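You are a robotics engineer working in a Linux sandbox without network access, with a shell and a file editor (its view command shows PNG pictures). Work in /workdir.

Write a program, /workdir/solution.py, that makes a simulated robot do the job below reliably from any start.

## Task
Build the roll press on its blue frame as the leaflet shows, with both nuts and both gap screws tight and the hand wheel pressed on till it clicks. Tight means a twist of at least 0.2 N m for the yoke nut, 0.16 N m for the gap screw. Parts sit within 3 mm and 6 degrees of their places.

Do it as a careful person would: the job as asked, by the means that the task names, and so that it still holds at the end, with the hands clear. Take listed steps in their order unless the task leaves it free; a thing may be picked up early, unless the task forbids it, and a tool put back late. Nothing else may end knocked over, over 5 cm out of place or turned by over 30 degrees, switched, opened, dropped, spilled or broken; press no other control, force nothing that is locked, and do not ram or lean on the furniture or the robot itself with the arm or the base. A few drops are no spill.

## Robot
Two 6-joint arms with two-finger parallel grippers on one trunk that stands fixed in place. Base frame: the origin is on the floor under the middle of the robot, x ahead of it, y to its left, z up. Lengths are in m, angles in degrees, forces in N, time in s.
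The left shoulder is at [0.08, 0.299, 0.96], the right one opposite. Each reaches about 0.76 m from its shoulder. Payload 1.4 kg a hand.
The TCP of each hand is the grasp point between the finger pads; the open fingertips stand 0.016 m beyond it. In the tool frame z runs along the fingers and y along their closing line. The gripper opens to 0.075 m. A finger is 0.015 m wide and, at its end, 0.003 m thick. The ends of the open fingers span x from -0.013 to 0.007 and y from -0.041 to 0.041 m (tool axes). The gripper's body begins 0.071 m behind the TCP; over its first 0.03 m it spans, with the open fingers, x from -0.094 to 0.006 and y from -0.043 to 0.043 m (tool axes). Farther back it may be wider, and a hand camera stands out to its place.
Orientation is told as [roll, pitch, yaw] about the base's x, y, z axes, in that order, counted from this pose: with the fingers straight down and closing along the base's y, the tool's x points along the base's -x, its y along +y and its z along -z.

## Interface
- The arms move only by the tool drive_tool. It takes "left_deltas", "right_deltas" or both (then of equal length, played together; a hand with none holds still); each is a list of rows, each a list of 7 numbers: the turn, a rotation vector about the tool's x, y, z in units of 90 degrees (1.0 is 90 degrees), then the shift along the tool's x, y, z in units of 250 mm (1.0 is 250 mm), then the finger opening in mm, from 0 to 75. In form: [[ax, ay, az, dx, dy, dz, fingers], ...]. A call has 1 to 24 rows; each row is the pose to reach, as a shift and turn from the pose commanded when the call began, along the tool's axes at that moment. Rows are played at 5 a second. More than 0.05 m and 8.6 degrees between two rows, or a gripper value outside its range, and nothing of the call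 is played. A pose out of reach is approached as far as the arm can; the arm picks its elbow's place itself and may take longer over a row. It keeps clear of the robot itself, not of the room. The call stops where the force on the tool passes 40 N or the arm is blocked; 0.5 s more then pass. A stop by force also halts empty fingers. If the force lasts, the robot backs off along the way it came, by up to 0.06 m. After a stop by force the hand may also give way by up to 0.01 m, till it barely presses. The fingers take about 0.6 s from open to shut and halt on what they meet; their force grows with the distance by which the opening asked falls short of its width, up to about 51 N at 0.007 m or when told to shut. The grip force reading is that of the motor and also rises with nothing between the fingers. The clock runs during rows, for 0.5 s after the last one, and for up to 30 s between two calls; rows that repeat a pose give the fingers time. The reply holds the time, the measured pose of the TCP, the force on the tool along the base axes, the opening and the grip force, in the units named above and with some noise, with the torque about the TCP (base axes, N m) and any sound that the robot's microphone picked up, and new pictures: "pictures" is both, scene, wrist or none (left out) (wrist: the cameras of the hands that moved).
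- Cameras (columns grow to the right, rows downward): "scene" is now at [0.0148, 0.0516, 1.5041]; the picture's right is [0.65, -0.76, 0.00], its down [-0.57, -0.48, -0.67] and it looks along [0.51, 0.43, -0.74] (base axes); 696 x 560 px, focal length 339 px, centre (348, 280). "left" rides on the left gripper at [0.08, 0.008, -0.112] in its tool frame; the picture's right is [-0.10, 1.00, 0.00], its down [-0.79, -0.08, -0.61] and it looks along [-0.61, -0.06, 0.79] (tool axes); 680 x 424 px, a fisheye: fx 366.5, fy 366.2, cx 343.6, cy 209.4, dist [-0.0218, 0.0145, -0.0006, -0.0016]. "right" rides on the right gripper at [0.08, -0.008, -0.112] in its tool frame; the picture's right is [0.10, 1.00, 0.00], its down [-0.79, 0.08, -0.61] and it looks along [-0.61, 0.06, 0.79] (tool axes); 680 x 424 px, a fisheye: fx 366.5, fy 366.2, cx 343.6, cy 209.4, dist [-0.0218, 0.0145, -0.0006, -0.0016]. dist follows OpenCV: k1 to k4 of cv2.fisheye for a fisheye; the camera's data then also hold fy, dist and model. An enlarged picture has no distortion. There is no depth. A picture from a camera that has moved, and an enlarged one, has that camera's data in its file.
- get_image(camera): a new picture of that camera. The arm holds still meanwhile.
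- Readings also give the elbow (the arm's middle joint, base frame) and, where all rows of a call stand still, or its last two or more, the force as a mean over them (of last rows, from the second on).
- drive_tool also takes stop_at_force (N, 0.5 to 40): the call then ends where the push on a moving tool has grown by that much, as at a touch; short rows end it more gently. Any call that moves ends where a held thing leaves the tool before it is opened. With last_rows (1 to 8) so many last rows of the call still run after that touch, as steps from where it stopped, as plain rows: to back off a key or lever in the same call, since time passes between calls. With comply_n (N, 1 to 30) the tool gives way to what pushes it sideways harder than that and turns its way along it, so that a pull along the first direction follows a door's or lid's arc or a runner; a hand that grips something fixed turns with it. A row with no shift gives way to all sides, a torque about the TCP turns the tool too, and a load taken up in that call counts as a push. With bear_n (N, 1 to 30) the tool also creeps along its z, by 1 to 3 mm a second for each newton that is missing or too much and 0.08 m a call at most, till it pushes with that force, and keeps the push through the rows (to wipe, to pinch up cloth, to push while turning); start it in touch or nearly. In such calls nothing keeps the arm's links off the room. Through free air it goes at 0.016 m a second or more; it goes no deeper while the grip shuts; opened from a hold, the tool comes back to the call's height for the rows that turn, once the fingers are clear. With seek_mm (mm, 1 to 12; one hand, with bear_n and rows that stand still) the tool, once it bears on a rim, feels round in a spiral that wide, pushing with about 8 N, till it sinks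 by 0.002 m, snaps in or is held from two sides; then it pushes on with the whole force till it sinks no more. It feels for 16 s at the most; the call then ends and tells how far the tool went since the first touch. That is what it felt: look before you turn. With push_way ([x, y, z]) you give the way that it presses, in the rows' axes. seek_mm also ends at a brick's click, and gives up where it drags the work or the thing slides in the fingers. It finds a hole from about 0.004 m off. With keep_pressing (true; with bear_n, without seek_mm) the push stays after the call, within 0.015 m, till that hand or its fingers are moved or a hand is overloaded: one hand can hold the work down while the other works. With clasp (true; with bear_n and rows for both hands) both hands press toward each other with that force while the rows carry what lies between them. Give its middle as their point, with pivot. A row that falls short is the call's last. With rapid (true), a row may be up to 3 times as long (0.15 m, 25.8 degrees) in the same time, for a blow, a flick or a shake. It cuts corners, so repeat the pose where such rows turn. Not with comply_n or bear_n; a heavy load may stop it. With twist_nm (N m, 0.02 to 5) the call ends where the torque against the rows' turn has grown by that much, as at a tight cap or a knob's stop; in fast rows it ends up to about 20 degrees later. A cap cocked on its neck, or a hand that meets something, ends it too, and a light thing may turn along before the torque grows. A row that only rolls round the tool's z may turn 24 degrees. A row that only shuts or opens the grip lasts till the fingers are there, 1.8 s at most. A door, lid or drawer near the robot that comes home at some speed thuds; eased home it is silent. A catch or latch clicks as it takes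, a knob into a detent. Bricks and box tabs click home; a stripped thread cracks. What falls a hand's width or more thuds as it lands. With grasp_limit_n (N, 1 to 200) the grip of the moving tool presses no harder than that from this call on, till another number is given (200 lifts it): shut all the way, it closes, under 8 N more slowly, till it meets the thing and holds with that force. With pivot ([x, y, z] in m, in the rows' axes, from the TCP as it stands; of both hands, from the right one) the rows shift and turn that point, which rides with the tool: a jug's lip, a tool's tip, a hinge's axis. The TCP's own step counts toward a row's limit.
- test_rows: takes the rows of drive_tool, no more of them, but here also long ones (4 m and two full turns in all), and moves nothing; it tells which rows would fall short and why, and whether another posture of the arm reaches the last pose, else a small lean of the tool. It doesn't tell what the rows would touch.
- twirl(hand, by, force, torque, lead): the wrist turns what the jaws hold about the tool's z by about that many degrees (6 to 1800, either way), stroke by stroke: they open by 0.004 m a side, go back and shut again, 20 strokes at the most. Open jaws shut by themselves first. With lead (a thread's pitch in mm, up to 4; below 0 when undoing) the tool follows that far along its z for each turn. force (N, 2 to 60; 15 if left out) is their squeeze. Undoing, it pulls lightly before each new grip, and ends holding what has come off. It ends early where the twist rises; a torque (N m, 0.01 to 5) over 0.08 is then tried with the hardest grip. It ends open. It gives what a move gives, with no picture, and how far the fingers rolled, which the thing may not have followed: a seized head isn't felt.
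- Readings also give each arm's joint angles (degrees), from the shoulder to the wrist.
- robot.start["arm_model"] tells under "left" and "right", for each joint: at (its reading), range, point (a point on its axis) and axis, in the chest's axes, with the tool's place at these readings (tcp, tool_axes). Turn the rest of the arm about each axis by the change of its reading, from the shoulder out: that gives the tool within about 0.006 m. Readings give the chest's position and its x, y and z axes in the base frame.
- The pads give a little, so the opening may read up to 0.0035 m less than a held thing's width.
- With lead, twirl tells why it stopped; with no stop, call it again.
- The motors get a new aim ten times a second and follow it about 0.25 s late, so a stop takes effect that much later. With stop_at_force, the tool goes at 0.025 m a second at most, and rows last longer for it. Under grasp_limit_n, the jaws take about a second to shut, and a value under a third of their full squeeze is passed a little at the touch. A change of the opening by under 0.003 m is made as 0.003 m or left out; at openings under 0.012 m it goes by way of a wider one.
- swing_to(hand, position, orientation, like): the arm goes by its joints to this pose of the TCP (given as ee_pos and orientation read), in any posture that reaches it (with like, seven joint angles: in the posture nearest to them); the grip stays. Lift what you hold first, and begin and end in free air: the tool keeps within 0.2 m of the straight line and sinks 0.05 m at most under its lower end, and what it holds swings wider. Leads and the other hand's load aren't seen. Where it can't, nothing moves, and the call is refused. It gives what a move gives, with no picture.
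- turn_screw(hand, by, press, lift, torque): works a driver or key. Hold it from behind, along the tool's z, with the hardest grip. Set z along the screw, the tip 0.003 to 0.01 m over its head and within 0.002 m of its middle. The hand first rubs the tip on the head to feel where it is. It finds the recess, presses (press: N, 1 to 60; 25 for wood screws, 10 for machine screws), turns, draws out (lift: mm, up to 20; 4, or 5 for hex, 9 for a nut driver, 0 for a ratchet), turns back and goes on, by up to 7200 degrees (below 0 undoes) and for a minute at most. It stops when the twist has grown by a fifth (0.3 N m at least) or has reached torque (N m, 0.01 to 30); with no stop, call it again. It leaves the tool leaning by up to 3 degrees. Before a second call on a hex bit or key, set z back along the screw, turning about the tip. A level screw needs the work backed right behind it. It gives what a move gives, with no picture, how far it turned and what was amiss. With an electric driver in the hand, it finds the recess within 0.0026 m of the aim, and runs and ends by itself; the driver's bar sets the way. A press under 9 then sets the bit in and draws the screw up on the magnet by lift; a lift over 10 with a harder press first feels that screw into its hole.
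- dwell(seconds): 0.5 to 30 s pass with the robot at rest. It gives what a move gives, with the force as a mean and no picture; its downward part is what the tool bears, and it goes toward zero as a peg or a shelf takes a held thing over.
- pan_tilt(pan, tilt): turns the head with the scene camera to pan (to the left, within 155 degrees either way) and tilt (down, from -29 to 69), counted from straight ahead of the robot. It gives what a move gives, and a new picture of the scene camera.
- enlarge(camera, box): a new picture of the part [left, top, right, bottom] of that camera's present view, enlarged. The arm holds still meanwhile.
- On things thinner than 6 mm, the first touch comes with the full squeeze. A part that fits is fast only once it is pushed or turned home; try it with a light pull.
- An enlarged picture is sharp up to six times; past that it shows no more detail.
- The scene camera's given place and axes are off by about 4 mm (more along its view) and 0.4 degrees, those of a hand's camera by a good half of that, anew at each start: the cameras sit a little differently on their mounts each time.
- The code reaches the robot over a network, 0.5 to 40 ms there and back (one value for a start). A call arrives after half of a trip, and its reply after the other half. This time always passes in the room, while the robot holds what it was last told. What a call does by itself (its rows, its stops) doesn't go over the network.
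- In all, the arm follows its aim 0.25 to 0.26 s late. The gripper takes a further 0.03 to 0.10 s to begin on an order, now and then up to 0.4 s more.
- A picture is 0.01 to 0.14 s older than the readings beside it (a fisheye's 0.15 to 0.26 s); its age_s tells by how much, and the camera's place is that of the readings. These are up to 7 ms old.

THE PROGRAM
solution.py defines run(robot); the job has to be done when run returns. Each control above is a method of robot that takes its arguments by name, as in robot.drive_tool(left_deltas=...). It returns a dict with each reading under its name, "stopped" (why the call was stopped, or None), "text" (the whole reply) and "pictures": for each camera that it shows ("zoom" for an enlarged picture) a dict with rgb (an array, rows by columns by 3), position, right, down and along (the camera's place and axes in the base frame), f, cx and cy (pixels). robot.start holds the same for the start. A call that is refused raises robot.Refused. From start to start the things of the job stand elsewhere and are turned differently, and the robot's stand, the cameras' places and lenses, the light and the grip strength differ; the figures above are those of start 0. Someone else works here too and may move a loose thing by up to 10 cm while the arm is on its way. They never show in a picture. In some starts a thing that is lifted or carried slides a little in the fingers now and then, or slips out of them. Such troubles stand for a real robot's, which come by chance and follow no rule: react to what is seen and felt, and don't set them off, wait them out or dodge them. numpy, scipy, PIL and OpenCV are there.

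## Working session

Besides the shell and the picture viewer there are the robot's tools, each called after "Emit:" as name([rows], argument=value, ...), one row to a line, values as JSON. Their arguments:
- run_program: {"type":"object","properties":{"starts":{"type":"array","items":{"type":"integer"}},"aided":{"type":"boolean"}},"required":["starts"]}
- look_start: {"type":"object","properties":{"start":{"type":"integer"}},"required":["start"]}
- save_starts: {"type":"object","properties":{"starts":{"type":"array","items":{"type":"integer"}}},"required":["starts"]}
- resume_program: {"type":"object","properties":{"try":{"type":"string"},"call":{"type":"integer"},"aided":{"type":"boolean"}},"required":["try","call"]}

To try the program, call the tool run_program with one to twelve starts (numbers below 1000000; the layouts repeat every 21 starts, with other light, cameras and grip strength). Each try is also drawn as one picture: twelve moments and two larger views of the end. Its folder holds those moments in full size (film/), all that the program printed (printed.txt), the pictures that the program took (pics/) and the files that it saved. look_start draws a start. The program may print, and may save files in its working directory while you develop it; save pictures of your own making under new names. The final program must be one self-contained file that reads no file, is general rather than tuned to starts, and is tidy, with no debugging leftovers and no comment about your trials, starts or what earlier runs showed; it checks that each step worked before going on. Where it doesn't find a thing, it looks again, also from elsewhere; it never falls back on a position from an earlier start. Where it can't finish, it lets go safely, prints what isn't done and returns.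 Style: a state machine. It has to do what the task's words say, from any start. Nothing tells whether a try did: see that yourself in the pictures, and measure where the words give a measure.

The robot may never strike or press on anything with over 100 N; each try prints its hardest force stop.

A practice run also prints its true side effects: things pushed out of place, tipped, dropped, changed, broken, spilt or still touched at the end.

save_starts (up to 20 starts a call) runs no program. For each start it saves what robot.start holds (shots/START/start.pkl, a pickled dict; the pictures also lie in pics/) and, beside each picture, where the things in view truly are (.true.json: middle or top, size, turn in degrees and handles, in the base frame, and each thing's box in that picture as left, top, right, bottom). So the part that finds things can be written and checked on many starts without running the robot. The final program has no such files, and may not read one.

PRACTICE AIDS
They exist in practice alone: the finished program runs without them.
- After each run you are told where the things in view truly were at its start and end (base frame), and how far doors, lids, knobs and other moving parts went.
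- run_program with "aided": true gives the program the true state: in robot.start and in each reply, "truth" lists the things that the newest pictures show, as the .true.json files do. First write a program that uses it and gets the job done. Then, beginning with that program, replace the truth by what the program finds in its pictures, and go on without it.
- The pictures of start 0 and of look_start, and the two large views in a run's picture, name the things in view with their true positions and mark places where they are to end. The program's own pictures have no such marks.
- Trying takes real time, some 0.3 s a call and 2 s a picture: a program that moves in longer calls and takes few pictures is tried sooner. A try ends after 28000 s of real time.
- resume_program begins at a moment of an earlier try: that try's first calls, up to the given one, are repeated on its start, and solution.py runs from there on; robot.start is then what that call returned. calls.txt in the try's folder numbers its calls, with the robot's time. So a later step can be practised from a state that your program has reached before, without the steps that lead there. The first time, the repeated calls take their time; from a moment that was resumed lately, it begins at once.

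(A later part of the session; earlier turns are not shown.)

```bash
cd /workdir; sed -n 575,632p runs/062_start254/notes.txt | cut -c1-200; echo ------255; sed -n 660,694p runs/062_start255/notes.txt | cut -c1-200
```

```text
[1008 1775s] stroke [ 1.94 -0.39  3.32] [ 0.  -1.7 -2. ] 0.04 29.6
[1011 1781s]   locate 0.71 [-0.03 -0.58  0.11 -0.   -0.04 -0.  ] chi 0.1
[1012 1781s] knob 0.52 [-0.38 -0.32  6.28  0.18 -0.21 -1.27] 6.219
[1012 1781s] == wind left gap screw
[1013 1782s]   settled 1 0.59 [ 0.6  -0.91 -0.95 -0.05 -0.44  0.2 ]
[1014 1788s] stroke [-1.37 -0.44  0.76] [-0.6 -0.5 -0.4] 0.07 29.6
[1015 1793s]   settled 0 0.3 [-0.48 -0.36 -0.44  0.01 -0.06 -0.13]
[1016 1798s] stroke [-0.68 -0.66  1.62] [-0.5 -1.1 -1.3] 0.06 29.3
[1017 1803s]   settled 0 0.5 [-0.54 -0.9  -0.66 -0.1   0.17  0.  ]
[1018 1808s] stroke [-0.98 -0.32  1.8 ] [ 1.1 -1.5 -0.9] 0.03 29.3
[1019 1814s]   settled 0 0.32 [-0.02 -0.76  0.21  0.14  0.17 -0.13]
[1020 1819s] stroke [-0.19 -0.25  1.7 ] [ 1.3 -1.3 -0.1] 0.03 29.6
[1021 1825s]   settled 0 0.14 [ 0.21 -0.01  0.28  0.05 -0.01 -0.08]
[1022 1830s] stroke [ 0.19 -0.41  1.35] [ 0.2 -1.5 -1.8] 0.0 29.6
[1023 1835s]   settled 0 0.42 [ 0.51  0.17  0.9  -0.07  0.07  0.08]
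[1024 1840s] stroke [ 0.43 -0.44  1.65] [-0.4 -1.9 -0.1] 0.04 29.6
[1027 1847s]   locate 0.69 [-0.65 -1.09  0.17  0.02 -0.03 -0.08] chi 0.4
[1028 1847s] knob 0.47 [-0.23 -0.05  4.11  0.01 -0.05  2.21] 4.098
[1028 1847s] == wind left gap screw
[1028 1847s]   settled 0 0.58 [-0.9  -1.13  0.08 -0.03 -0.19  0.11]
[1029 1853s] stroke [-0.92 -0.15  2.23] [ 1.4 -1.7 -1.6] 0.05 29.6
[1030 1858s]   settled 0 0.06 [ 0.08  0.02 -0.11 -0.   -0.08 -0.01]
[1031 1863s] stroke [-0.36 -0.53  1.19] [ 0.1 -1.9 -1. ] 0.06 29.6
[1032 1868s]   settled 0 0.3 [-0.27  0.04 -0.69  0.08  0.14 -0.17]
[1033 1874s] stroke [-0.61 -0.33  0.81] [ 0.1  0.2 -1.7] 0.04 29.6
[1034 1879s]   settled 0 0.22 [ 0.3  -0.38 -0.23 -0.   -0.12  0.06]
[1035 1884s] stroke [-0.62 -0.13  1.24] [ 1.2 -1.9  1. ] 0.05 29.3
[1036 1889s]   settled 0 0.36 [ 0.25 -0.58  0.62 -0.15  0.03  0.06]
[1037 1894s] stroke [ 0.17 -0.46  1.33] [ 0.2 -0.8 -0.7] 0.08 29.3
[1038 1900s]   settled 0 0.69 [-0.3   1.02 -1.37  0.07  0.08  0.07]
[1039 1905s] stroke [-1.18 -0.23  0.7 ] [ 0.3 -1.5 -0.5] 0.01 29.6
[1042 1911s]   locate 0.67 [-0.46 -0.49  0.06  0.01 -0.03 -0.04] chi 0.1
[1043 1911s] knob 0.6 [-0.35 -0.36  2.22  0.15 -0.27  7.05] 2.165
[1043 1911s] == wind left gap screw
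[1044 1913s]   settled 1 0.61 [-0.54 -0.32 -1.36  0.32  0.03  0.06]
[1045 1918s] stroke [-1.67 -0.23  0.77] [ 0.21 -2.2  -1.6 ] 0.01 29.6
[1046 1923s]   settled 0 0.48 [ 0.12  1.04 -0.57  0.09  0.15  0.15]
[1047 1928s] stroke [-0.17  0.58  0.24] [ 0.6 -0.5  0.8] 0.02 29.6
[1048 1934s]   settled 0 0.57 [ 0.32 -1.11  0.82 -0.12 -0.13 -0.02]
[1049 1939s] stroke [-0.03 -0.06  2.07] [ 2.  -1.7  0.6] 0.06 29.6
[1050 1944s]   settled 0 0.76 [ 0.1   0.5  -1.82  0.17  0.18  0.21]
[1051 1949s] stroke [-1.25  0.96 -0.85] [-0.2 -1.2 -0.8] 0.09 29.6
[1052 1954s]   settled 0 0.34 [-0.1   0.33  0.75 -0.01 -0.08 -0.21]
[1053 1960s] stroke [-1.07  0.57  3.62] [ 0.8 -2.  -0.5] 0.32 29.6
[1056 1966s]   locate 0.6 [ 0.    0.4   0.34 -0.02 -0.02  0.06] chi 0.2
[1057 1966s] knob 0.52 [ 0.15 -0.2   0.57  0.03 -0.   -1.38] 0.572
[1057 1966s] == tighten left gap screw
[1058 1970s]   settled 0 0.38 [ 0.31 -0.04  0.47  0.17  0.04 -0.02]
[1061 1973s] twists [0.   0.   0.67 0.76]
[1065 1976s]   locate 0.49 [-0.06 -0.57  0.31 -0.03 -0.    0.  ] chi 0.2
[1066 1976s] knob 0.43 [-0.06 -0.11  0.37  0.02  0.02 -0.31] 0.367
[1067 1978s] == complete left gap screw
[1067 1978s] == choose right gap screw
[1067 1978s] TROUBLE no arm can bring the right gap screw to its place
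[1067 1978s] == recover right gap screw
[1067 1978s] == survey right gap screw
[1078 1988s] stock 4 of 4 [] []
[1078 1988s] == choose right gap screw
------255
[1063 2127s] == carry rear feed table
[1066 2134s]   locate 0.73 [-1.93 -4.79  0.57 -0.17  0.07 -0.17] chi 4.3
[1067 2134s] held 0.67 133 [ 1.07  0.05 -0.17 -0.14 -0.99 -0.15]
[1067 2134s] == slide_on rear feed table
[1070 2141s]   locate 0.48 [ 1.96 -1.99  0.67 -0.03  0.02 -0.03] chi 1.4
[1073 2146s]   locate 0.47 [-1.53 -0.56 -0.26  0.05 -0.02 -0.08] chi 0.6
[1075 2149s]   settled 1 1.21 [-10.17   5.89 -22.86   2.23   3.23   0.06]
[1077 2150s]   locate 0.49 [ 0.87 -0.65 -0.74  0.01  0.02 -0.05] chi 0.5
[1081 2157s]   locate 0.43 [-0.64  0.16  1.69 -0.01 -0.06 -0.02] chi 0.5
[1085 2163s]   locate 0.46 [ 1.43 -0.92 -2.09  0.04 -0.03 -0.02] chi 1.3
[1085 2163s] lined [ 2.44 -1.45 37.88 -1.09 -1.78  0.03] 24.975 
[1086 2166s]   swept [ 0.86 -0.04  1.08  0.07 -0.13  0.07] 22.308 [-3.08  3.22 -0.8 ] 
[1088 2167s]   locate 0.43 [ 0.31  0.37  0.45  0.05 -0.01 -0.03] chi 0.2
[1088 2167s] dive [ 0.59 -0.35  0.6   0.03 -0.13  0.08] 8.998 [-3.33  1.73 -0.46] 
[1088 2167s] == release rear feed table
[1093 2177s] withdrawn [ 4.57 -0.68 67.04] [-0.19  0.15 -0.54]
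[1093 2177s] == inspect rear feed table
[1094 2177s]   locate 0.63 [ 0.13  1.25  0.73 -0.06  0.02  0.1 ] chi 0.6
[1094 2177s] check rear feed table 0.0 0 [0. 0. 0. 0. 0. 0.] 0.0 0.0
[1098 2188s] check rear feed table 0.92 59 [-0.01  0.24 -0.09 -0.41  0.    0.23] 0.86 0.14
[1098 2188s] == complete rear feed table
[1098 2188s] == choose front feed table
[1098 2188s] plan front feed table front (3.6, [('r', 65)], 0) [ 0.65  0.5  -0.57] [ 0.82  0.   -0.57] 0.0
[1098 2188s] == pick front feed table
[1104 2198s]   locate 0.57 [-3.51 -8.92  0.02 -0.21 -0.35  0.49] chi 7.8
[1104 2198s] part feed table 0.57 [-1.79 -6.3  -0.03 -0.15 -0.27  0.67]
[1108 2203s] part feed table 0.09 [ 0.24 -1.41  0.01 -0.    0.    0.45]
[1108 2203s]   other None
[1108 2203s] TROUBLE the feed table is not where it was seen
[1108 2203s] == recover front feed table
[1108 2203s] == survey front feed table
[1119 2212s] stock 2 of 2 [] [('feed t', [146, -357], 0.68, [0.9, 0.0, 0.4])]
[1119 2212s] == choose front feed table
[1119 2212s] TROUBLE no arm can bring the front feed table to its place
[1119 2212s] == recover front feed table
```

```bash
cd /workdir; grep -n "== choose rear\|== slide_on\|plan \|dive\|TROUBLE\|== pat\|check rear" runs/062_start257/notes.txt | awk -F: '$1>690' | cut -c1-190; sed -n 855,900p runs/062_start257/notes.txt | cut -c1-190
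```

```text
723:[1293 2299s] plan right gap screw right (1.2, [('r', 43)], 0) [ 0.57  0.05 -0.82] [ 0.38  0.43 -0.82] 0.0
740:[1328 2348s] dive [-1.3  -1.9  14.9  -0.82  0.75 -0.  ] 1.207 [-1.73 -1.    0.65]
751:[1361 2380s] dive [ 1.45  0.29 17.09  0.36  0.86  0.  ] -0.99 [-2.08 -0.7  -0.69]
758:[1375 2393s] dive [ 0.05  0.85 16.86  0.41  0.89 -0.  ] -0.751 [1.67 0.79 2.82]
763:[1391 2409s] dive [-2.47 -3.09  9.45 -0.55  1.18 -0.  ] 6.66 [-2.16 -0.73  0.06]
830:[1483 2701s] == choose rear feed table
831:[1483 2701s] plan rear feed table spare (35.0, [('r', 30), ('l', 214)], 15) [ 0.72  0.27 -0.64] [ 0.77  0.   -0.64] 0.0
838:[1492 2716s] == choose rear feed table
839:[1492 2716s] plan rear feed table spare (35.0, [('r', 30), ('l', 214)], 16) [ 0.72  0.27 -0.64] [ 0.77  0.   -0.64] 0.0
853:[1517 2754s] == choose rear feed table
854:[1517 2754s] plan rear feed table rear  (28.3, [('l', 214)], 14) [ 0.75  0.   -0.66] [ 0.75  0.   -0.66] 3.214
864:[1533 2786s] TROUBLE a part slipped out of the fingers
868:[1544 2795s] == choose rear feed table
869:[1544 2795s] plan rear feed table spare (41.5, [('r', 145), ('l', 215)], 20) [ 0.86  0.11 -0.5 ] [ 0.87  0.   -0.5 ] 0.0
876:[1568 2831s] TROUBLE the fingers do not get round the feed table
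880:[1579 2840s] == choose rear feed table
881:[1579 2840s] plan rear feed table spare (41.8, [('r', 66), ('l', 215)], 15) [ 0.86  0.11 -0.5 ] [ 0.87  0.   -0.5 ] 0.0
887:[1588 2858s] TROUBLE the feed table is not where it was seen
891:[1599 2868s] == choose rear feed table
892:[1599 2868s] plan rear feed table spare (43.0, [('r', 145), ('l', 215)], 17) [ 0.86  0.11 -0.5 ] [ 0.87  0.   -0.5 ] 0.0
899:[1623 2903s] TROUBLE the fingers do not get round the feed table
903:[1634 2912s] == choose rear feed table
904:[1634 2912s] plan rear feed table spare (43.0, [('r', 66), ('l', 215)], 17) [ 0.86  0.11 -0.5 ] [ 0.87  0.   -0.5 ] 0.0
911:[1666 2958s] TROUBLE the fingers do not get round the feed table
915:[1677 2967s] == choose rear feed table
916:[1677 2967s] plan rear feed table spare (44.2, [('r', 146), ('l', 215)], 18) [ 0.9   0.11 -0.42] [ 0.78  0.45 -0.42] 0.0
924:[1703 3006s] TROUBLE the fingers do not get round the feed table
928:[1714 3015s] == choose rear feed table
929:[1714 3015s] plan rear feed table spare (44.4, [('r', 145), ('l', 215)], 17) [ 0.86  0.11 -0.5 ] [ 0.87  0.   -0.5 ] 0.0
937:[1737 3051s] TROUBLE the fingers do not get round the feed table
[1517 2754s] == pick rear feed table
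[1525 2774s]   locate 0.67 [ 1.97 -2.35  1.19  0.07 -0.34  0.55] chi 2.5
[1525 2774s] part feed table 0.67 [ 1.63 -1.95  0.04  0.06 -0.25  0.55]
[1529 2778s]   locate 0.47 [-0.9  -1.16  0.16 -0.09  0.04 -0.08] chi 0.3
[1529 2778s] part feed table 0.47 [-0.64 -0.86  0.02 -0.07  0.03 -0.05]
[1529 2778s]   other None
[1531 2782s]   settled 2 0.43 [-0.13 -0.4   0.36  0.25 -0.34  0.15]
[1532 2784s] width 53.1 54.0
[1533 2786s] STOPPED drive_tool stopped in row 7 (left hand): the held thing left the tool; the commanded pose is now the measured one
[1533 2786s] TROUBLE a part slipped out of the fingers
[1533 2786s] == recover rear feed table
[1533 2786s] == survey rear feed table
[1544 2795s] stock 3 of 3 [] [('feed t', [234, 162], 0.72, [-0.0, 0.0, -1.0])]
[1544 2795s] == choose rear feed table
[1544 2795s] plan rear feed table spare (41.5, [('r', 145), ('l', 215)], 20) [ 0.86  0.11 -0.5 ] [ 0.87  0.   -0.5 ] 0.0
[1544 2795s] == pick rear feed table
[1549 2808s]   locate 0.57 [-0.36 -4.12 -0.27 -0.13 -0.12 -0.39] chi 1.3
[1549 2808s] part feed table 0.57 [-0.14 -2.51 -0.02 -0.09 -0.1  -0.3 ]
[1553 2813s]   locate 0.61 [-0.22  0.94 -0.65 -0.09 -0.08  0.35] chi 1.1
[1553 2813s] part feed table 0.61 [-0.16  0.62 -0.12 -0.07 -0.08  0.33]
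[1568 2831s]   settled 14 1.82 [ 1.54  0.18  0.51  0.19 -2.91  0.18]
[1568 2831s] TROUBLE the fingers do not get round the feed table
[1568 2831s] == recover rear feed table
[1568 2831s] == survey rear feed table
[1579 2840s] stock 3 of 3 [] []
[1579 2840s] == choose rear feed table
[1579 2840s] plan rear feed table spare (41.8, [('r', 66), ('l', 215)], 15) [ 0.86  0.11 -0.5 ] [ 0.87  0.   -0.5 ] 0.0
[1579 2840s] == pick rear feed table
[1584 2854s]   locate 0.63 [-0.42 -4.    0.09 -0.16 -0.   -0.15] chi 1.2
[1584 2854s] part feed table 0.63 [-0.2  -2.45  0.01 -0.11  0.   -0.07]
[1588 2858s] part feed table 0.13 [-0.97  2.64  0.19 -0.04  0.02 -0.44]
[1588 2858s]   other None
[1588 2858s] TROUBLE the feed table is not where it was seen
[1588 2858s] == recover rear feed table
[1588 2858s] == survey rear feed table
[1599 2868s] stock 3 of 3 [] [('feed t', [203, -296], 0.84)]
[1599 2868s] == choose rear feed table
[1599 2868s] plan rear feed table spare (43.0, [('r', 145), ('l', 215)], 17) [ 0.86  0.11 -0.5 ] [ 0.87  0.   -0.5 ] 0.0
[1599 2868s] == pick rear feed table
[1605 2882s]   locate 0.63 [-0.43 -3.11  0.02 -0.16  0.03 -0.22] chi 0.8
[1605 2882s] part feed table 0.63 [-0.24 -1.89  0.01 -0.11  0.02 -0.16]
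[1609 2887s]   locate 0.61 [-0.02  2.47 -0.75 -0.06 -0.08  0.39] chi 1.6
[1609 2887s] part feed table 0.61 [-0.05  1.61 -0.11 -0.05 -0.06  0.34]
[1623 2903s]   settled 14 8.4 [ -3.98   0.69 -11.88  -0.34   1.52  -0.39]
[1623 2903s] TROUBLE the fingers do not get round the feed table
[1623 2903s] == recover rear feed table
```

View /workdir/w/m1.png

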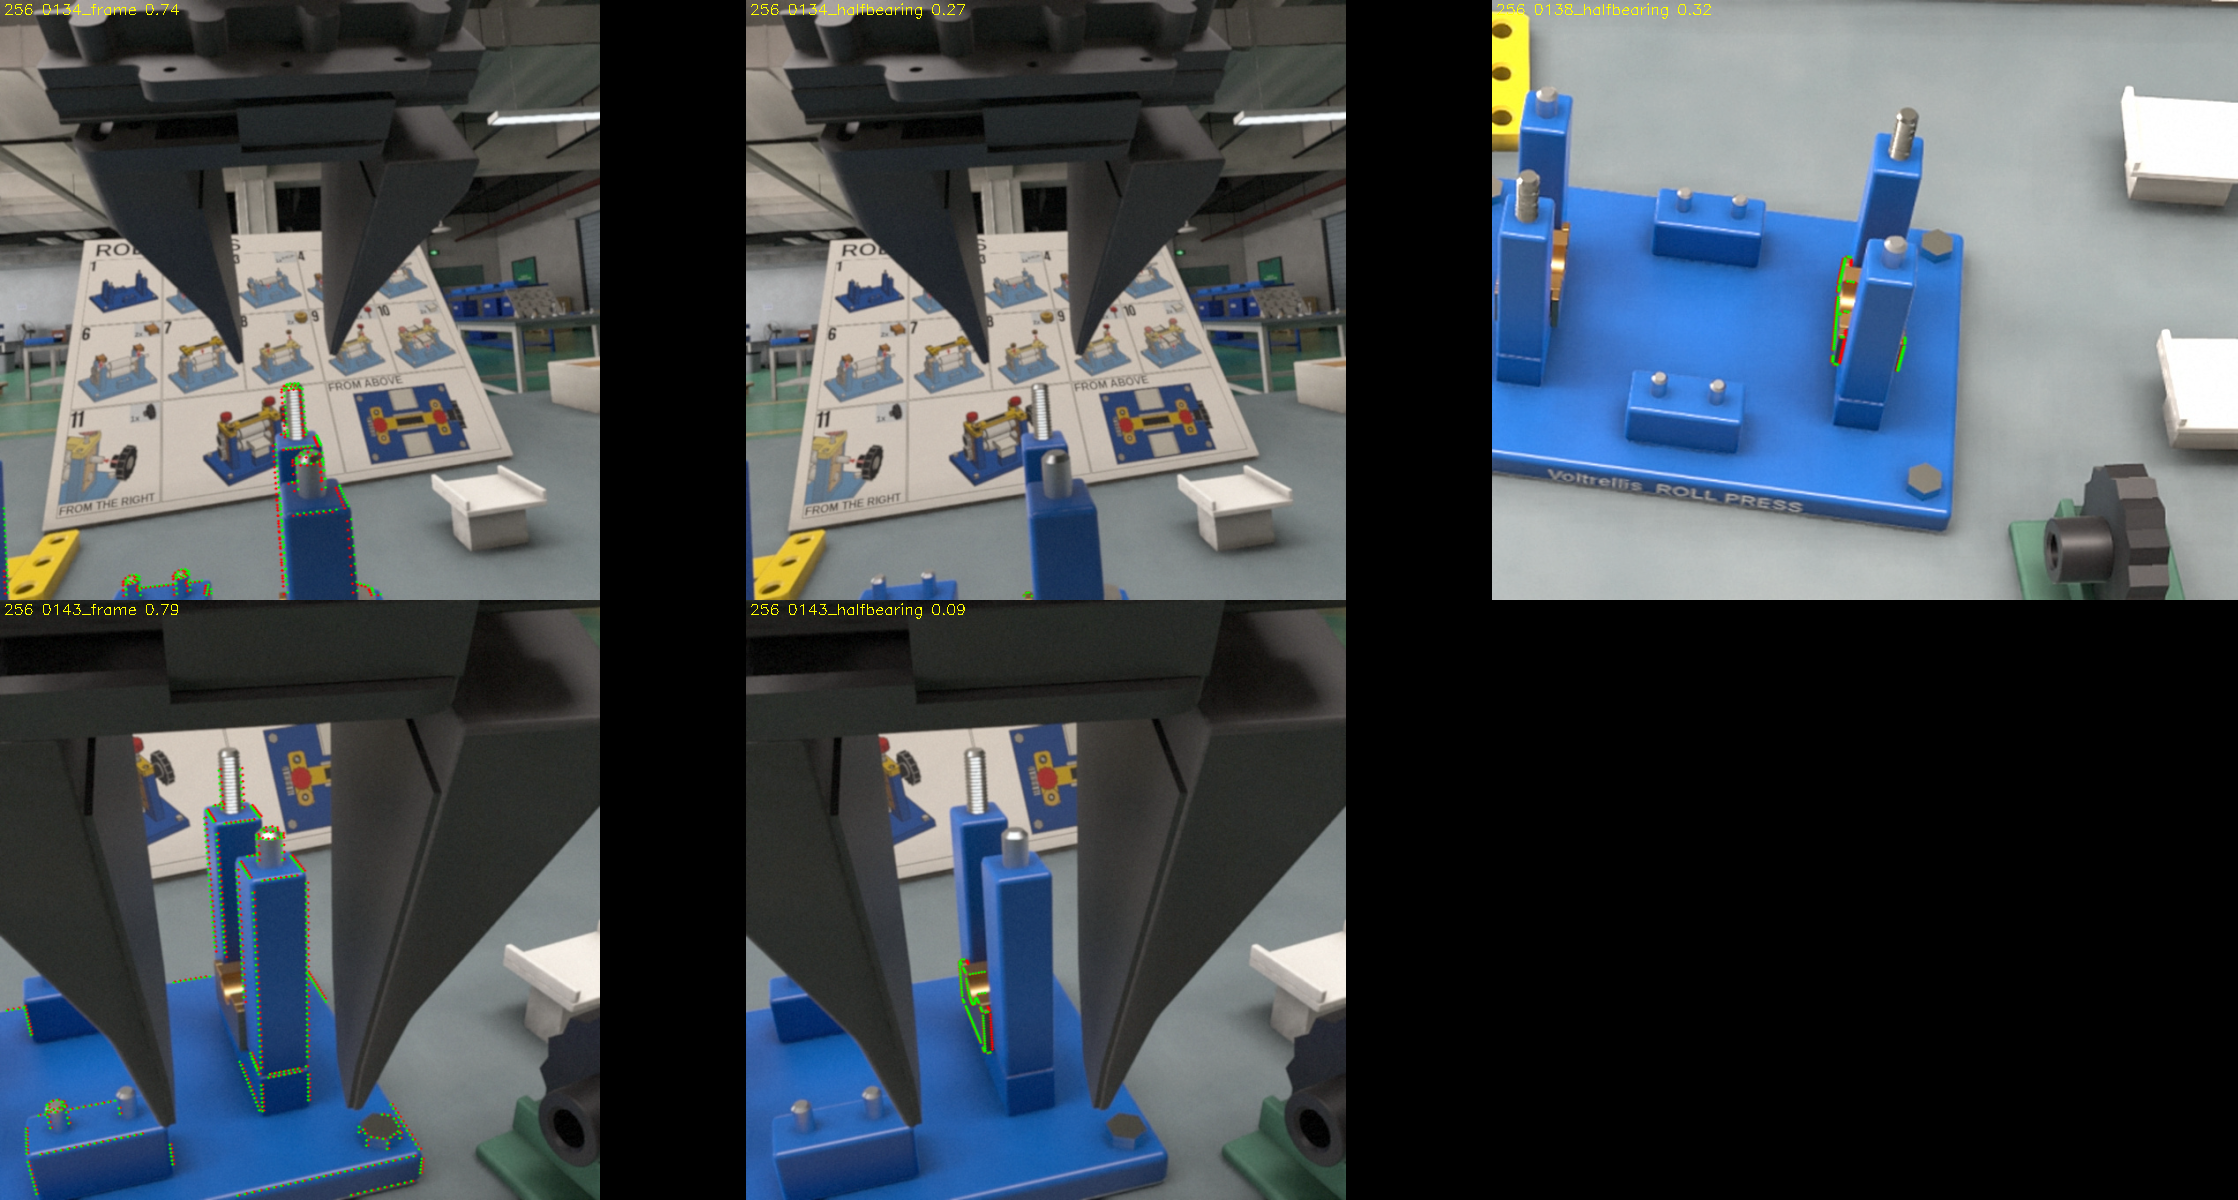

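```bash
cd /workdir; cat src/f_arm.py
```

```text
# ---------------------------------------------------------------- moving an arm

class Trouble(Exception):
    """A step did not work."""


FRICTION = np.array([0.42, 0.34, 0.1, 0.85, 0.88, 0.9]) * DEG  # how far each joint trails its aim, unloaded
FRICTION_RISE = np.array([0.12, 0.117, 0.155, 0.33, 0.33, 0.33]) * DEG  # and how much farther for each N m
MASSES = [(1, (0, 0, 0.13), 1.47), (2, (0.12, 0, 0.054), 0.98), (3, (0.055, 0, 0), 0.47), (4, (0.03, 0, 0), 0.4),
          (5, (0.09, 0, -0.005), 0.75)]  # link, place on it, kg
STIFFNESS = np.array([80.0, 80, 80, 10, 10, 10])  # of the motors, N m per radian
RIGIDITY = np.array([1500.0, 1500, 1500, 400, 200, 200])  # of the links, whose bending no reading shows
PLAY = 0.21 * DEG  # half of the first joint's backlash, which no reading shows either
SCATTER = np.array([0.2, 0.25, 0.2, 0.2, 0.15, 0.15]) * DEG  # of a joint's smallest moves
STRAIGHTEST = FOREARM_BEND + 10 * DEG
USUAL = np.array([0, 27, 94, 61, 90, 0]) * DEG
JOINT = np.eye(6)
ELBOW = np.array([0, -0.5, 1, -0.5, 0, 0])  # the joints' step that draws the hand in toward the shoulder

# What the pictures teach about an arm: where its base stands, the errors of its joint readings, the error
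# of its camera's mount, a rest that changes with the posture, and where the first joint lies in its backlash.
BASE, OFFSETS, LENS, LOCAL, SLACK = slice(0, 3), slice(3, 9), slice(9, 15), slice(15, 21), 21
DOUBTS = np.r_[[8 * MM] * 3, np.array([1.5, 1.5, 1.5, 4, 3, 3]) * DEG, [2.5 * MM] * 3, [0.3 * DEG] * 3,
               [1.2 * MM] * 3, [0.2 * DEG] * 3, 0.15 * DEG]


class Load:
    """A part in a hand: its width between the fingers, and its pose as the hand camera sees it."""

    def __init__(self, kind, width, seen):
        self.kind, self.width, self.seen = kind, width, seen


class Arm:
    """One arm in the press frame's coordinates. It aims past each joint's friction, and learns its own errors."""

    def __init__(self, robot, hand):
        self.robot, self.hand, self.base = robot, hand, np.eye(4)
        self.lens = View(robot.start["pictures"][hand])
        self.mount = inv(read_pose(robot.start, hand)) @ self.lens.told
        self.state, self.doubt = np.zeros(len(DOUBTS)), np.diag(DOUBTS ** 2)
        self.q, self.sag = read_joints(robot.start, hand), np.zeros(6)
        self.aim, self.aim_known = forward(hand, self.q), False
        self.opening, self.load, self.weight, self.centre = 75 * MM, None, 0.0, np.zeros(3)
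        self.trims = np.zeros((2, 6))  # what the friction differs by, for rising and for falling angles
        self.bend = self.q[2]  # the angle that the elbow was last led to
        self.heard, self.trail = "", []  # the sounds so far, and the joint angles that it has lately passed through
        self.note(robot.start)

    # ---- where it is

    def stand(self, base):
        """Set where the robot stands. The readings are made to fit best in the usual posture, whatever the joints' errors."""
        self.base = base
        mix = np.eye(len(DOUBTS))
        mix[BASE, OFFSETS] = -self.slopes(USUAL)[:3]
        self.doubt = mix @ np.diag(DOUBTS ** 2) @ mix.T
        self.sight_fingers()

    def sight_fingers(self):
        """Learn the error of the camera's mount from where the first picture shows the fingers."""
        fingers = finger_outlines(self.robot.start[self.hand + "_grip_width"])
        prior = np.linalg.inv(carried_over(inv(self.mount), self.doubt[LENS, LENS]))
        fit = search_pose(fingers, np.eye(4), prior, self.lens.at(self.mount), [], 7 * MM)
        note("fingers", self.hand, round(fit.share, 2), pose_step(np.eye(4), fit.T) / UNITS)  # DEV
        if fit.share > 0.65:
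            self.state[LENS] = pose_step(self.mount, inv(fit.T) @ self.mount)
            self.doubt[LENS, LENS] = carried_over(self.mount, np.linalg.inv(fit.info) + np.linalg.inv(spread(0.3, 0.02)))

    def angles(self, state=None):
        return self.q + self.sag + (self.state if state is None else state)[SLACK] * JOINT[0]

    def tool(self, q=None, state=None):
        q, x = self.angles(state) if q is None else q, self.state if state is None else state
        return shifted(step_pose(self.base @ forward(self.hand, q + x[OFFSETS]), x[LOCAL]), x[BASE])

    def eye(self, state=None):
        """The camera's pose in tool axes."""
        return step_pose(self.mount, (self.state if state is None else state)[LENS])

    def camera(self, state=None):
        return self.tool(state=state) @ self.eye(state)

    def solve(self, T):
        """The joint angles for a tool pose or for many, and how far they keep from their limits (below 0: out of reach)."""
        x = self.state
        q, span = inverse(self.hand, inv(self.base) @ step_pose(shifted(T, -x[BASE]), -x[LOCAL]))
        q = q - x[OFFSETS]
        room = np.minimum(q - JOINT_RANGE[:, 0], JOINT_RANGE[:, 1] - q).min(-1)
        return q, np.min([room, 0.75 * (q[..., 2] - STRAIGHTEST), 100 * (UPPER_ARM + FOREARM - 1 * MM - span)], 0)

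    def reaching(self, T, point):
        """The joint angles for a tool pose that is leant outward about a point as far as the arm's reach requires."""
        q, room = self.solve(np.array([turned(T, point, -lean * DEG * self.across()) for lean in np.arange(0, 2.5, 0.1)]))
        return q[np.argmax(np.r_[room[:-1], 1] > 0)]

    def across(self):
        """The level direction at a right angle to the arm, to its left."""
        return self.slopes(self.q)[3:, 1]

    def stretch(self):
        """From 0 for a well bent elbow to 1 for a nearly straight one."""
        return float(ramp(-self.q[2], -55 * DEG, -30 * DEG))

    def slopes(self, q, point=None):
        """How a point of the tool and the tool's axes move with the joints, in the frame's axes."""
        J = np.kron(np.eye(2), self.base[:3, :3]) @ jacobian(self.hand, q + self.state[OFFSETS])
        if point is not None:
            J[:3] -= skew(point - self.tool(q)[:3, 3]) @ J[3:]
        return J

    def effort(self, q, push=0.0):
        """The joints' torques for the load in the hand and for a push (force and torque) of the tool."""
        lift = self.weight * EZ
        return self.slopes(q).T @ (np.r_[lift, np.cross(self.tool(q)[:3, :3] @ self.centre, lift)] + push)

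    def friction(self, q, push=0.0):
        frames, axes = links(self.hand, q + self.state[OFFSETS])
        torques = self.effort(q, push)
        for link, place, mass in MASSES:
            for j in range(link + 1):
                torques[j] += np.cross(apply(frames[link], place) - frames[j][:3, 3], 9.81 * mass * EZ) @ axes[j]
        return FRICTION + FRICTION_RISE * np.abs(torques) + (self.trims[0] - self.trims[1]) / 2

    def note(self, reply, way=()):
        """Take in a reply; `way` lists the first joint's angles on the way there."""
        q = read_joints(reply, self.hand)
        turns = np.diff([self.q[0], *way, q[0]])
        keep = np.ones(len(DOUBTS))
        keep[LOCAL] = np.exp(-norm(q - self.q))
        self.state = self.state * keep
        for turn in turns:
            slack = self.state[SLACK]
            self.state[SLACK] = np.clip(slack - turn, min(slack, -PLAY), max(slack, PLAY))
        if np.abs(turns[-3:]).max() > 1.5 * DEG:
            self.state[SLACK] *= 0.3
        keep[SLACK] = np.exp(-(np.abs(turns).sum() / (0.8 * DEG)) ** 2)
        self.doubt = self.doubt * np.outer(keep, keep) + np.diag((1 - keep ** 2) * DOUBTS ** 2)
        self.q, self.sag, self.width = q, -self.effort(q) / RIGIDITY, reply[self.hand + "_grip_width"]
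        self.force = self.base[:3, :3] @ reply.get(self.hand + "_mean force", reply[self.hand + "_ft_force"])
        self.torque = self.base[:3, :3] @ reply[self.hand + "_ft_torque"]
        self.stopped, self.moving = reply.get("stopped"), True
        self.trail = self.trail[-200:] + [q]
        self.heard += str(reply.get("heard", ""))
        if self.stopped:
            self.aim, self.aim_known = forward(self.hand, q), False
        if self.load and (self.width < 3 * MM or "left the tool" in str(self.stopped)):
            self.unload()
            raise Trouble("a part slipped out of the fingers")
        if self.load and self.width < self.load.width - 6 * MM:
            self.load.width = self.width
            raise Trouble("a part turned in the fingers")

    # ---- what it holds

    def take(self, kind, hold):
        """The fingers have shut on a part, with the tool at `hold` in the part's axes."""
        self.load = Load(kind, self.width, inv(hold @ self.eye()))
        self.weight, self.centre = kind.weight, apply(inv(hold), kind.centre)

    def unload(self):
        self.load, self.weight = None, 0.0

    def hold(self):
        return inv(self.eye() @ self.load.seen)

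    def held(self):
        return self.camera() @ self.load.seen

    # ---- moving

    def swing(self, q):
        """Go by the robot's own path."""
        T = forward(self.hand, q)
        reply = self.robot.swing_to(hand=self.hand, position=T[:3, 3].tolist(), orientation=told_orientation(T))
        self.aim, self.aim_known, self.bend = T, True, q[2]
        self.note(reply)

    def anchor(self):
        """Where the motors' aim is in doubt, as after a stop, set it anew."""
        if not self.aim_known:
            self.swing(self.resting(self.angles()))

    def wait(self):
        before = self.tool()
        self.note(self.robot.dwell(seconds=0.5))
        self.moving = norm((self.tool() - before)[:3, 3]) > 1.5 * MM
        trace("wait", self, drift=pose_step(before, self.tool()))  # DEV

    def rest(self):
        for _ in range(6):
            if self.moving:
                self.wait()

    def send(self, aims, way=(), opening=None, **options):
        """Play aims for the motors, one a row; rows are added where they lie too far apart. The fingers move first."""
        last, rows = self.aim, [] if opening is None else [self.aim]
        self.opening = self.opening if opening is None else opening
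        for q in aims:
            step = pose_step(last, forward(self.hand, q))
            n = int(max(np.linalg.norm(step.reshape(2, 3), axis=1) / (48 * MM, 8.4 * DEG))) + 1
            rows += [step_pose(last, step * (i + 1) / n) for i in range(n)]
            last = rows[-1]
        for chunk in np.array_split(range(len(rows)), (len(rows) + 23) // 24):
            steps = [pose_step(self.aim, rows[i]) for i in chunk]
            deltas = [np.r_[step[3:] / (90 * DEG), step[:3] / 0.25, self.opening / MM].tolist() for step in steps]
            self.aim = rows[chunk[-1]]
            self.note(self.robot.drive_tool(**{self.hand + "_deltas": deltas}, **options), way)
            way = ()
            if self.stopped:
                break

    def resting(self, q):
        """The aim under which the joints stay at these angles. Friction bears part of a heavy load."""
        effort = self.effort(q)
        borne = 0.5 * ramp(self.weight, 4, 6) * np.sign(effort) * self.friction(q) * (0, 1, 1, 1, 0, 0)
        return self.aiming(q, 0) - borne

    def aiming(self, q, way, push=0.0):
        """The aim under which the joints, each moving its way, come to these angles."""
        return q + self.effort(q) / RIGIDITY + self.effort(q, push) / STIFFNESS + self.trims.mean(0) + way * self.friction(q, push)

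    def leading(self, route, push=0.0):
        """For the steps of a route: which way each joint goes, the motors' angles, and the aims that bring them there."""
        steps = np.diff(route, axis=0)
        ways = np.sign(steps) * (np.abs(steps) > 0.01 * DEG) * (np.ptp(route, axis=0) > 0.04 * DEG)
        for before, way in zip(ways, ways[1:]):
            way[way == 0] = before[way == 0]
        motors = route[1:] + np.where(ways[:, :1] == 0, -self.state[SLACK], ways[:, :1] * PLAY) * JOINT[0]
        return ways, motors, np.array([self.aiming(*row) for row in zip(motors, ways, np.broadcast_to(push, ways.shape))])

    def follow(self, route, push=0.0, free=True, **options):
        """Lead the joints through these angles, as near as the elbow allows, and leave them free of strain.
        A free move refines the trims. A stretched elbow slips easily; where it is to rest, it keeps its aim."""
        route = np.vstack([self.angles(), route])
        route[1:] += np.maximum(STRAIGHTEST - route[1:, 2:3], 0) * ELBOW
        self.bend = route[-1, 2] if np.ptp(route[:, 2]) > 0 else self.bend
        slip = self.stretch() * np.clip(route[-1, 2] - self.bend, -2 * DEG, 2 * DEG) * JOINT[2]
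        ways, motors, aims = self.leading(route, push)
        if len(aims) > 1:
            aims = [aims[0] - route[1] + route[0], *aims, aims[-1]]
        trail = self.trail
        self.send([*aims, aims[-1], self.resting(motors[-1])] - slip, motors[:-1, 0], **options)
        if not self.stopped:
            self.trail = trail + list(route[1:-1]) + [self.q]
        if free and not self.stopped and np.abs(self.angles() - route[-1]).max() > 2 * DEG:
            self.wait()
        trace("follow", self, route=route, ways=ways, push=push, trims=self.trims.copy())  # DEV
        if free and not self.stopped and np.abs(self.angles() - route[-1]).max() > (3.5 + 3 * self.stretch()) * DEG:
            self.aim_known = False
            self.anchor()
        elif free and not self.stopped:
            stuck = np.abs(self.angles() - route[0]) < 0.04 * DEG
            short = np.clip(motors[-1] - self.q - self.sag, -0.5 * DEG, 0.5 * DEG)
            change = (0.5 * short + 0.05 * DEG * stuck * ways[-1]) * (1 if len(ways) == 1 else 0.5) * (1 - 0.7 * self.stretch())
            self.trims = np.clip(self.trims + change * np.array([ways[-1] > 0, ways[-1] < 0]), -1.2 * DEG, 1.2 * DEG)

    def line(self, T, stride=12 * MM):
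        """The joint angles along the straight way to a pose."""
        start = self.tool()
        step = pose_step(start, T)
        n = int(max(norm(step[:3]) / stride, norm(step[3:]) / (4 * DEG))) + 1
        return [self.solve(step_pose(start, step * (i + 1) / n))[0] for i in range(n)]

    def go(self, T, stride=12 * MM, **options):
        self.follow(self.line(T, stride), **options)

    def miss(self, T, point):
        """The shift of a point that rides with the tool (given at the goal), and the turn, that are left to do."""
        D = T @ inv(self.tool())
        return np.r_[point - apply(inv(D), point), rotvec(D[:3, :3])]

    def settle(self, T, point, weights, tries, more=4):
        """Creep up on a pose until the weighted miss is under 1 (after so many tries, a little more will do),
        and tell the miss that is left. Each move scatters, so few joints take part."""
        for moves in range(tries + more + 1):
            error = weights @ self.miss(T, point)
            if norm(error) < (1 if moves < tries else 1.6) or moves == tries + more:
                trace("settled", self, miss=self.miss(T, point), size=norm(error), tries=moves)  # DEV
                return norm(error)
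            q = self.angles()
            J, stretched = weights @ self.slopes(q, point), 0.7 * DEG * self.stretch() * JOINT[2]
            choices = []
            for code in range(1, 64):
                part = (code >> np.arange(6)) % 2 > 0
                step = np.zeros(6)
                step[part] = np.linalg.lstsq(J[:, part], error, rcond=None)[0]
                scatter = (J[:, part] * (SCATTER + stretched + 0.1 * np.abs(step))[part]) ** 2
                choices.append((norm(error - J @ step) ** 2 + 0.15 * scatter.sum() + 0.03 * part.sum(), code, step))
            self.follow([q + min(choices)[2]])

    def grip(self, opening, **options):
        self.opening = float(np.clip(opening, 0, 75 * MM))
        row = [0.0] * 6 + [self.opening / MM]
        self.note(self.robot.drive_tool(**{self.hand + "_deltas": [row] * 2}, **options))
        trace("grip", self)  # DEV

    # ---- looking

    def picture(self, points, least):
        extent = self.lens.extent
        uv = np.zeros((1, 2)) if points is None else np.clip(self.lens.at(self.camera()).project(points), 0, extent)
        if points is None or np.ptp(uv[:, 0]) > 0.9 * extent[0]:
            return View(self.robot.get_image(camera=self.hand)["pictures"][self.hand], self.camera())
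        half = np.clip(np.ptp(uv, axis=0).max(), least, extent[1] - 4) / 2
        middle = np.clip((uv.min(0) + uv.max(0)) / 2, half, extent - half)
        box = np.r_[middle - half, middle + half].astype(int).tolist()
        return View(self.robot.enlarge(camera=self.hand, box=box)["pictures"]["zoom"], self.camera())

    def look(self, points=None, least=110):
        """A picture of the hand camera at rest: all of it, or enlarged to the part that holds the points."""
        self.rest()
        return self.picture(points, least)

    def locate(self, view, shape, T, doubt, blockers, search, least, guesses=()):
        """Fit a thing that stands near the pose T; a good fit also improves the arm's calibration.
        The thing's own doubt grows where it is found unlikely far from T."""
        def apparent(state):
            return view.T @ inv(self.camera(state)) @ T

        def slopes(state):
            at = apparent(state)
            return np.array([pose_step(at, apparent(state + 1e-6 * e)) for e in np.eye(len(state))]).T * 1e6

        H = slopes(self.state)
        prior = np.linalg.inv(H @ self.doubt @ H.T + doubt)
        fit = search_pose(shape, T, prior, view, blockers, search, guesses)
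        if fit.share < least:
            return fit
        step = pose_step(T, fit.T)
        noise = doubt * max(1, step @ prior @ step / 15) ** 2 + np.linalg.inv(fit.info - prior + spread(100, 100)) + np.linalg.inv(spread(0.15, 0.03))
        state = self.state
        for _ in range(3):
            H = slopes(state)
            surprise = np.linalg.solve(H @ self.doubt @ H.T + noise, pose_step(apparent(state), fit.T) + H @ (state - self.state))
            state = self.state + self.doubt @ H.T @ surprise
        trace("locate", self, share=fit.share, step=pose_step(T, fit.T), chi=surprise @ (H @ self.doubt @ H.T + noise) @ surprise)  # DEV
        self.doubt = self.doubt - self.doubt @ H.T @ np.linalg.solve(H @ self.doubt @ H.T + noise, H @ self.doubt)
        self.state = state
        fit.T = self.camera() @ inv(view.T) @ fit.T
        view.T = self.camera()
        return fit
```

```bash
cd /workdir; grep -n "stock\|STOPPED" runs/062_start254/notes.txt | cut -c1-330 | head -12; echo; sed -n 830,854p runs/062_start257/notes.txt | cut -c1-190; sed -n 900,940p runs/062_start257/notes.txt | grep "settled\|stock\|part f" | cut -c1-190; grep -n STOPPED runs/062_start25[58]/notes.txt | grep -v "arm was blocked" | cut -c1-220
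```

```text
7:[14 5s] stock 16 of 16 [0.51 0.  ] [('feed t', [93, -335], 0.95), ('yoke n', [-195, -350], 0.92), ('double', [-186, -72], 0.91), ('yoke n', [14, -162], 0.89), ('yoke', [6, 302], 0.89), ('double', [-186, -159], 0.88), ('half b', [-129, -338], 0.87, [-0.0, 0.0, -1.0]), ('half b', [-174, -10], 0.84), ('half b', [-144, 56], 0.81),
28:[68 113s] STOPPED drive_tool stopped in row 9 (left hand): the held thing left the tool; the commanded pose is now the measured one
33:[81 121s] stock 16 of 16 [0.52 0.  ] [('half b', [-155, -21], 0.83)]
129:[222 330s] STOPPED drive_tool stopped in row 6 (left hand): the held thing left the tool; the commanded pose is now the measured one
133:[234 338s] stock 13 of 13 [0.01] [('double', [-144, -15], 0.92)]
518:[895 1563s] stock 4 of 5 [] []
521:[899 1573s] stock 4 of 5 [] []
522:[903 1580s] stock 4 of 5 [] []
523:[907 1589s] stock 4 of 5 [] []
524:[914 1604s] stock 5 of 5 [] [('gap sc', [150, 133], 0.74, [0.9, 0.2, 0.3])]
631:[1078 1988s] stock 4 of 4 [] []
636:[1086 1988s] stock 4 of 4 [] []

[1483 2701s] == choose rear feed table
[1483 2701s] plan rear feed table spare (35.0, [('r', 30), ('l', 214)], 15) [ 0.72  0.27 -0.64] [ 0.77  0.   -0.64] 0.0
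[1483 2701s] == pick rear feed table
[1488 2709s]   locate 0.6 [-0.44  2.44 -1.2  -0.09 -0.41  0.31] chi 2.4
[1488 2709s] part feed table 0.6 [-0.47  1.64 -0.08 -0.09 -0.32  0.26]
[1491 2713s]   locate 0.53 [-0.11 -3.52  0.18 -0.08  0.03 -0.22] chi 1.1
[1491 2713s] part feed table 0.53 [ 0.04 -2.49  0.02 -0.06  0.02 -0.15]
[1491 2713s]   other (np.float64(0.64), np.float64(0.51), array([0., 0., 1.]))
[1492 2716s] == choose rear feed table
[1492 2716s] plan rear feed table spare (35.0, [('r', 30), ('l', 214)], 16) [ 0.72  0.27 -0.64] [ 0.77  0.   -0.64] 0.0
[1492 2716s] == pick rear feed table
[1496 2721s]   locate 0.54 [-0.44  2.03  0.13 -0.04 -0.36  0.14] chi 1.1
[1496 2721s] part feed table 0.54 [-0.48  1.5   0.03 -0.04 -0.3   0.1 ]
[1496 2721s]   other (np.float64(0.63), np.float64(0.56), array([0., 0., 1.]))
[1500 2726s]   locate 0.5 [-2.87 -1.13 -0.29 -0.1  -0.43  0.26] chi 2.5
[1500 2726s] part feed table 0.5 [-2.45 -0.7  -0.03 -0.07 -0.33  0.29]
[1500 2726s]   other None
[1507 2735s]   settled 6 0.43 [ 0.01  0.13  0.01  0.55 -0.59  0.23]
[1508 2737s] width 53.4 54.0
[1509 2739s] == carry rear feed table
[1511 2746s] == lay_down rear feed table
[1513 2747s] held 0.74 117 [ 2.84  0.19 -0.13  0.05 -1.35 -0.  ]
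[1514 2749s]   settled 0 0.8 [-0.32 -0.3  -1.43  0.3  -0.45 -0.39]
[1517 2754s] == choose rear feed table
[1517 2754s] plan rear feed table rear  (28.3, [('l', 214)], 14) [ 0.75  0.   -0.66] [ 0.75  0.   -0.66] 3.214
[1634 2912s] stock 3 of 3 [] []
[1639 2926s] part feed table 0.59 [-0.16 -2.45  0.01 -0.08 -0.04 -0.12]
[1643 2931s] part feed table 0.62 [ 0.19  2.03 -0.23 -0.07  0.02  0.18]
[1666 2958s]   settled 14 6.77 [-2.48  0.05 -9.81 -0.88 -0.34 -0.73]
[1677 2967s] stock 3 of 3 [] []
[1682 2981s] part feed table 0.59 [-0.36 -2.69  0.03 -0.09 -0.09 -0.28]
[1686 2986s] part feed table 0.55 [ 0.01  3.23 -0.49 -0.03  0.13  0.32]
[1703 3006s]   settled 14 9.45 [ -6.82  -0.15 -11.95  -0.88  -4.04  -1.78]
[1714 3015s] stock 3 of 3 [] []
[1719 3028s] part feed table 0.57 [-0.27 -1.98  0.02 -0.08 -0.04 -0.11]
[1723 3033s] part feed table 0.53 [ 0.33  2.3  -0.23 -0.04  0.02  0.37]
[1737 3051s]   settled 14 8.83 [ -4.39   0.68 -12.41  -0.65   1.5   -0.73]
runs/062_start255/notes.txt:27:[66 108s] STOPPED drive_tool stopped in row 7 (left hand): the held thing left the tool; the commanded pose is now the measured one
runs/062_start255/notes.txt:264:[423 609s] STOPPED drive_tool stopped in row 3 (left hand): the force on the tool passed its limit at 40 N (the readings are from after the stop); the commanded pose is now the measured on
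runs/062_start258/notes.txt:147:[259 396s] STOPPED drive_tool stopped in row 6 (right hand): the held thing left the tool; the commanded pose is now the measured one
runs/062_start258/notes.txt:282:[495 735s] STOPPED drive_tool stopped in row 5 (left hand): the force on the tool passed its limit at 40 N (the readings are from after the stop); the commanded pose is now the measured on
runs/062_start258/notes.txt:283:[496 736s] STOPPED drive_tool stopped in row 4 (left hand): the force on the tool passed its limit at 40 N (the readings are from after the stop); the commanded pose is now the measured on
```

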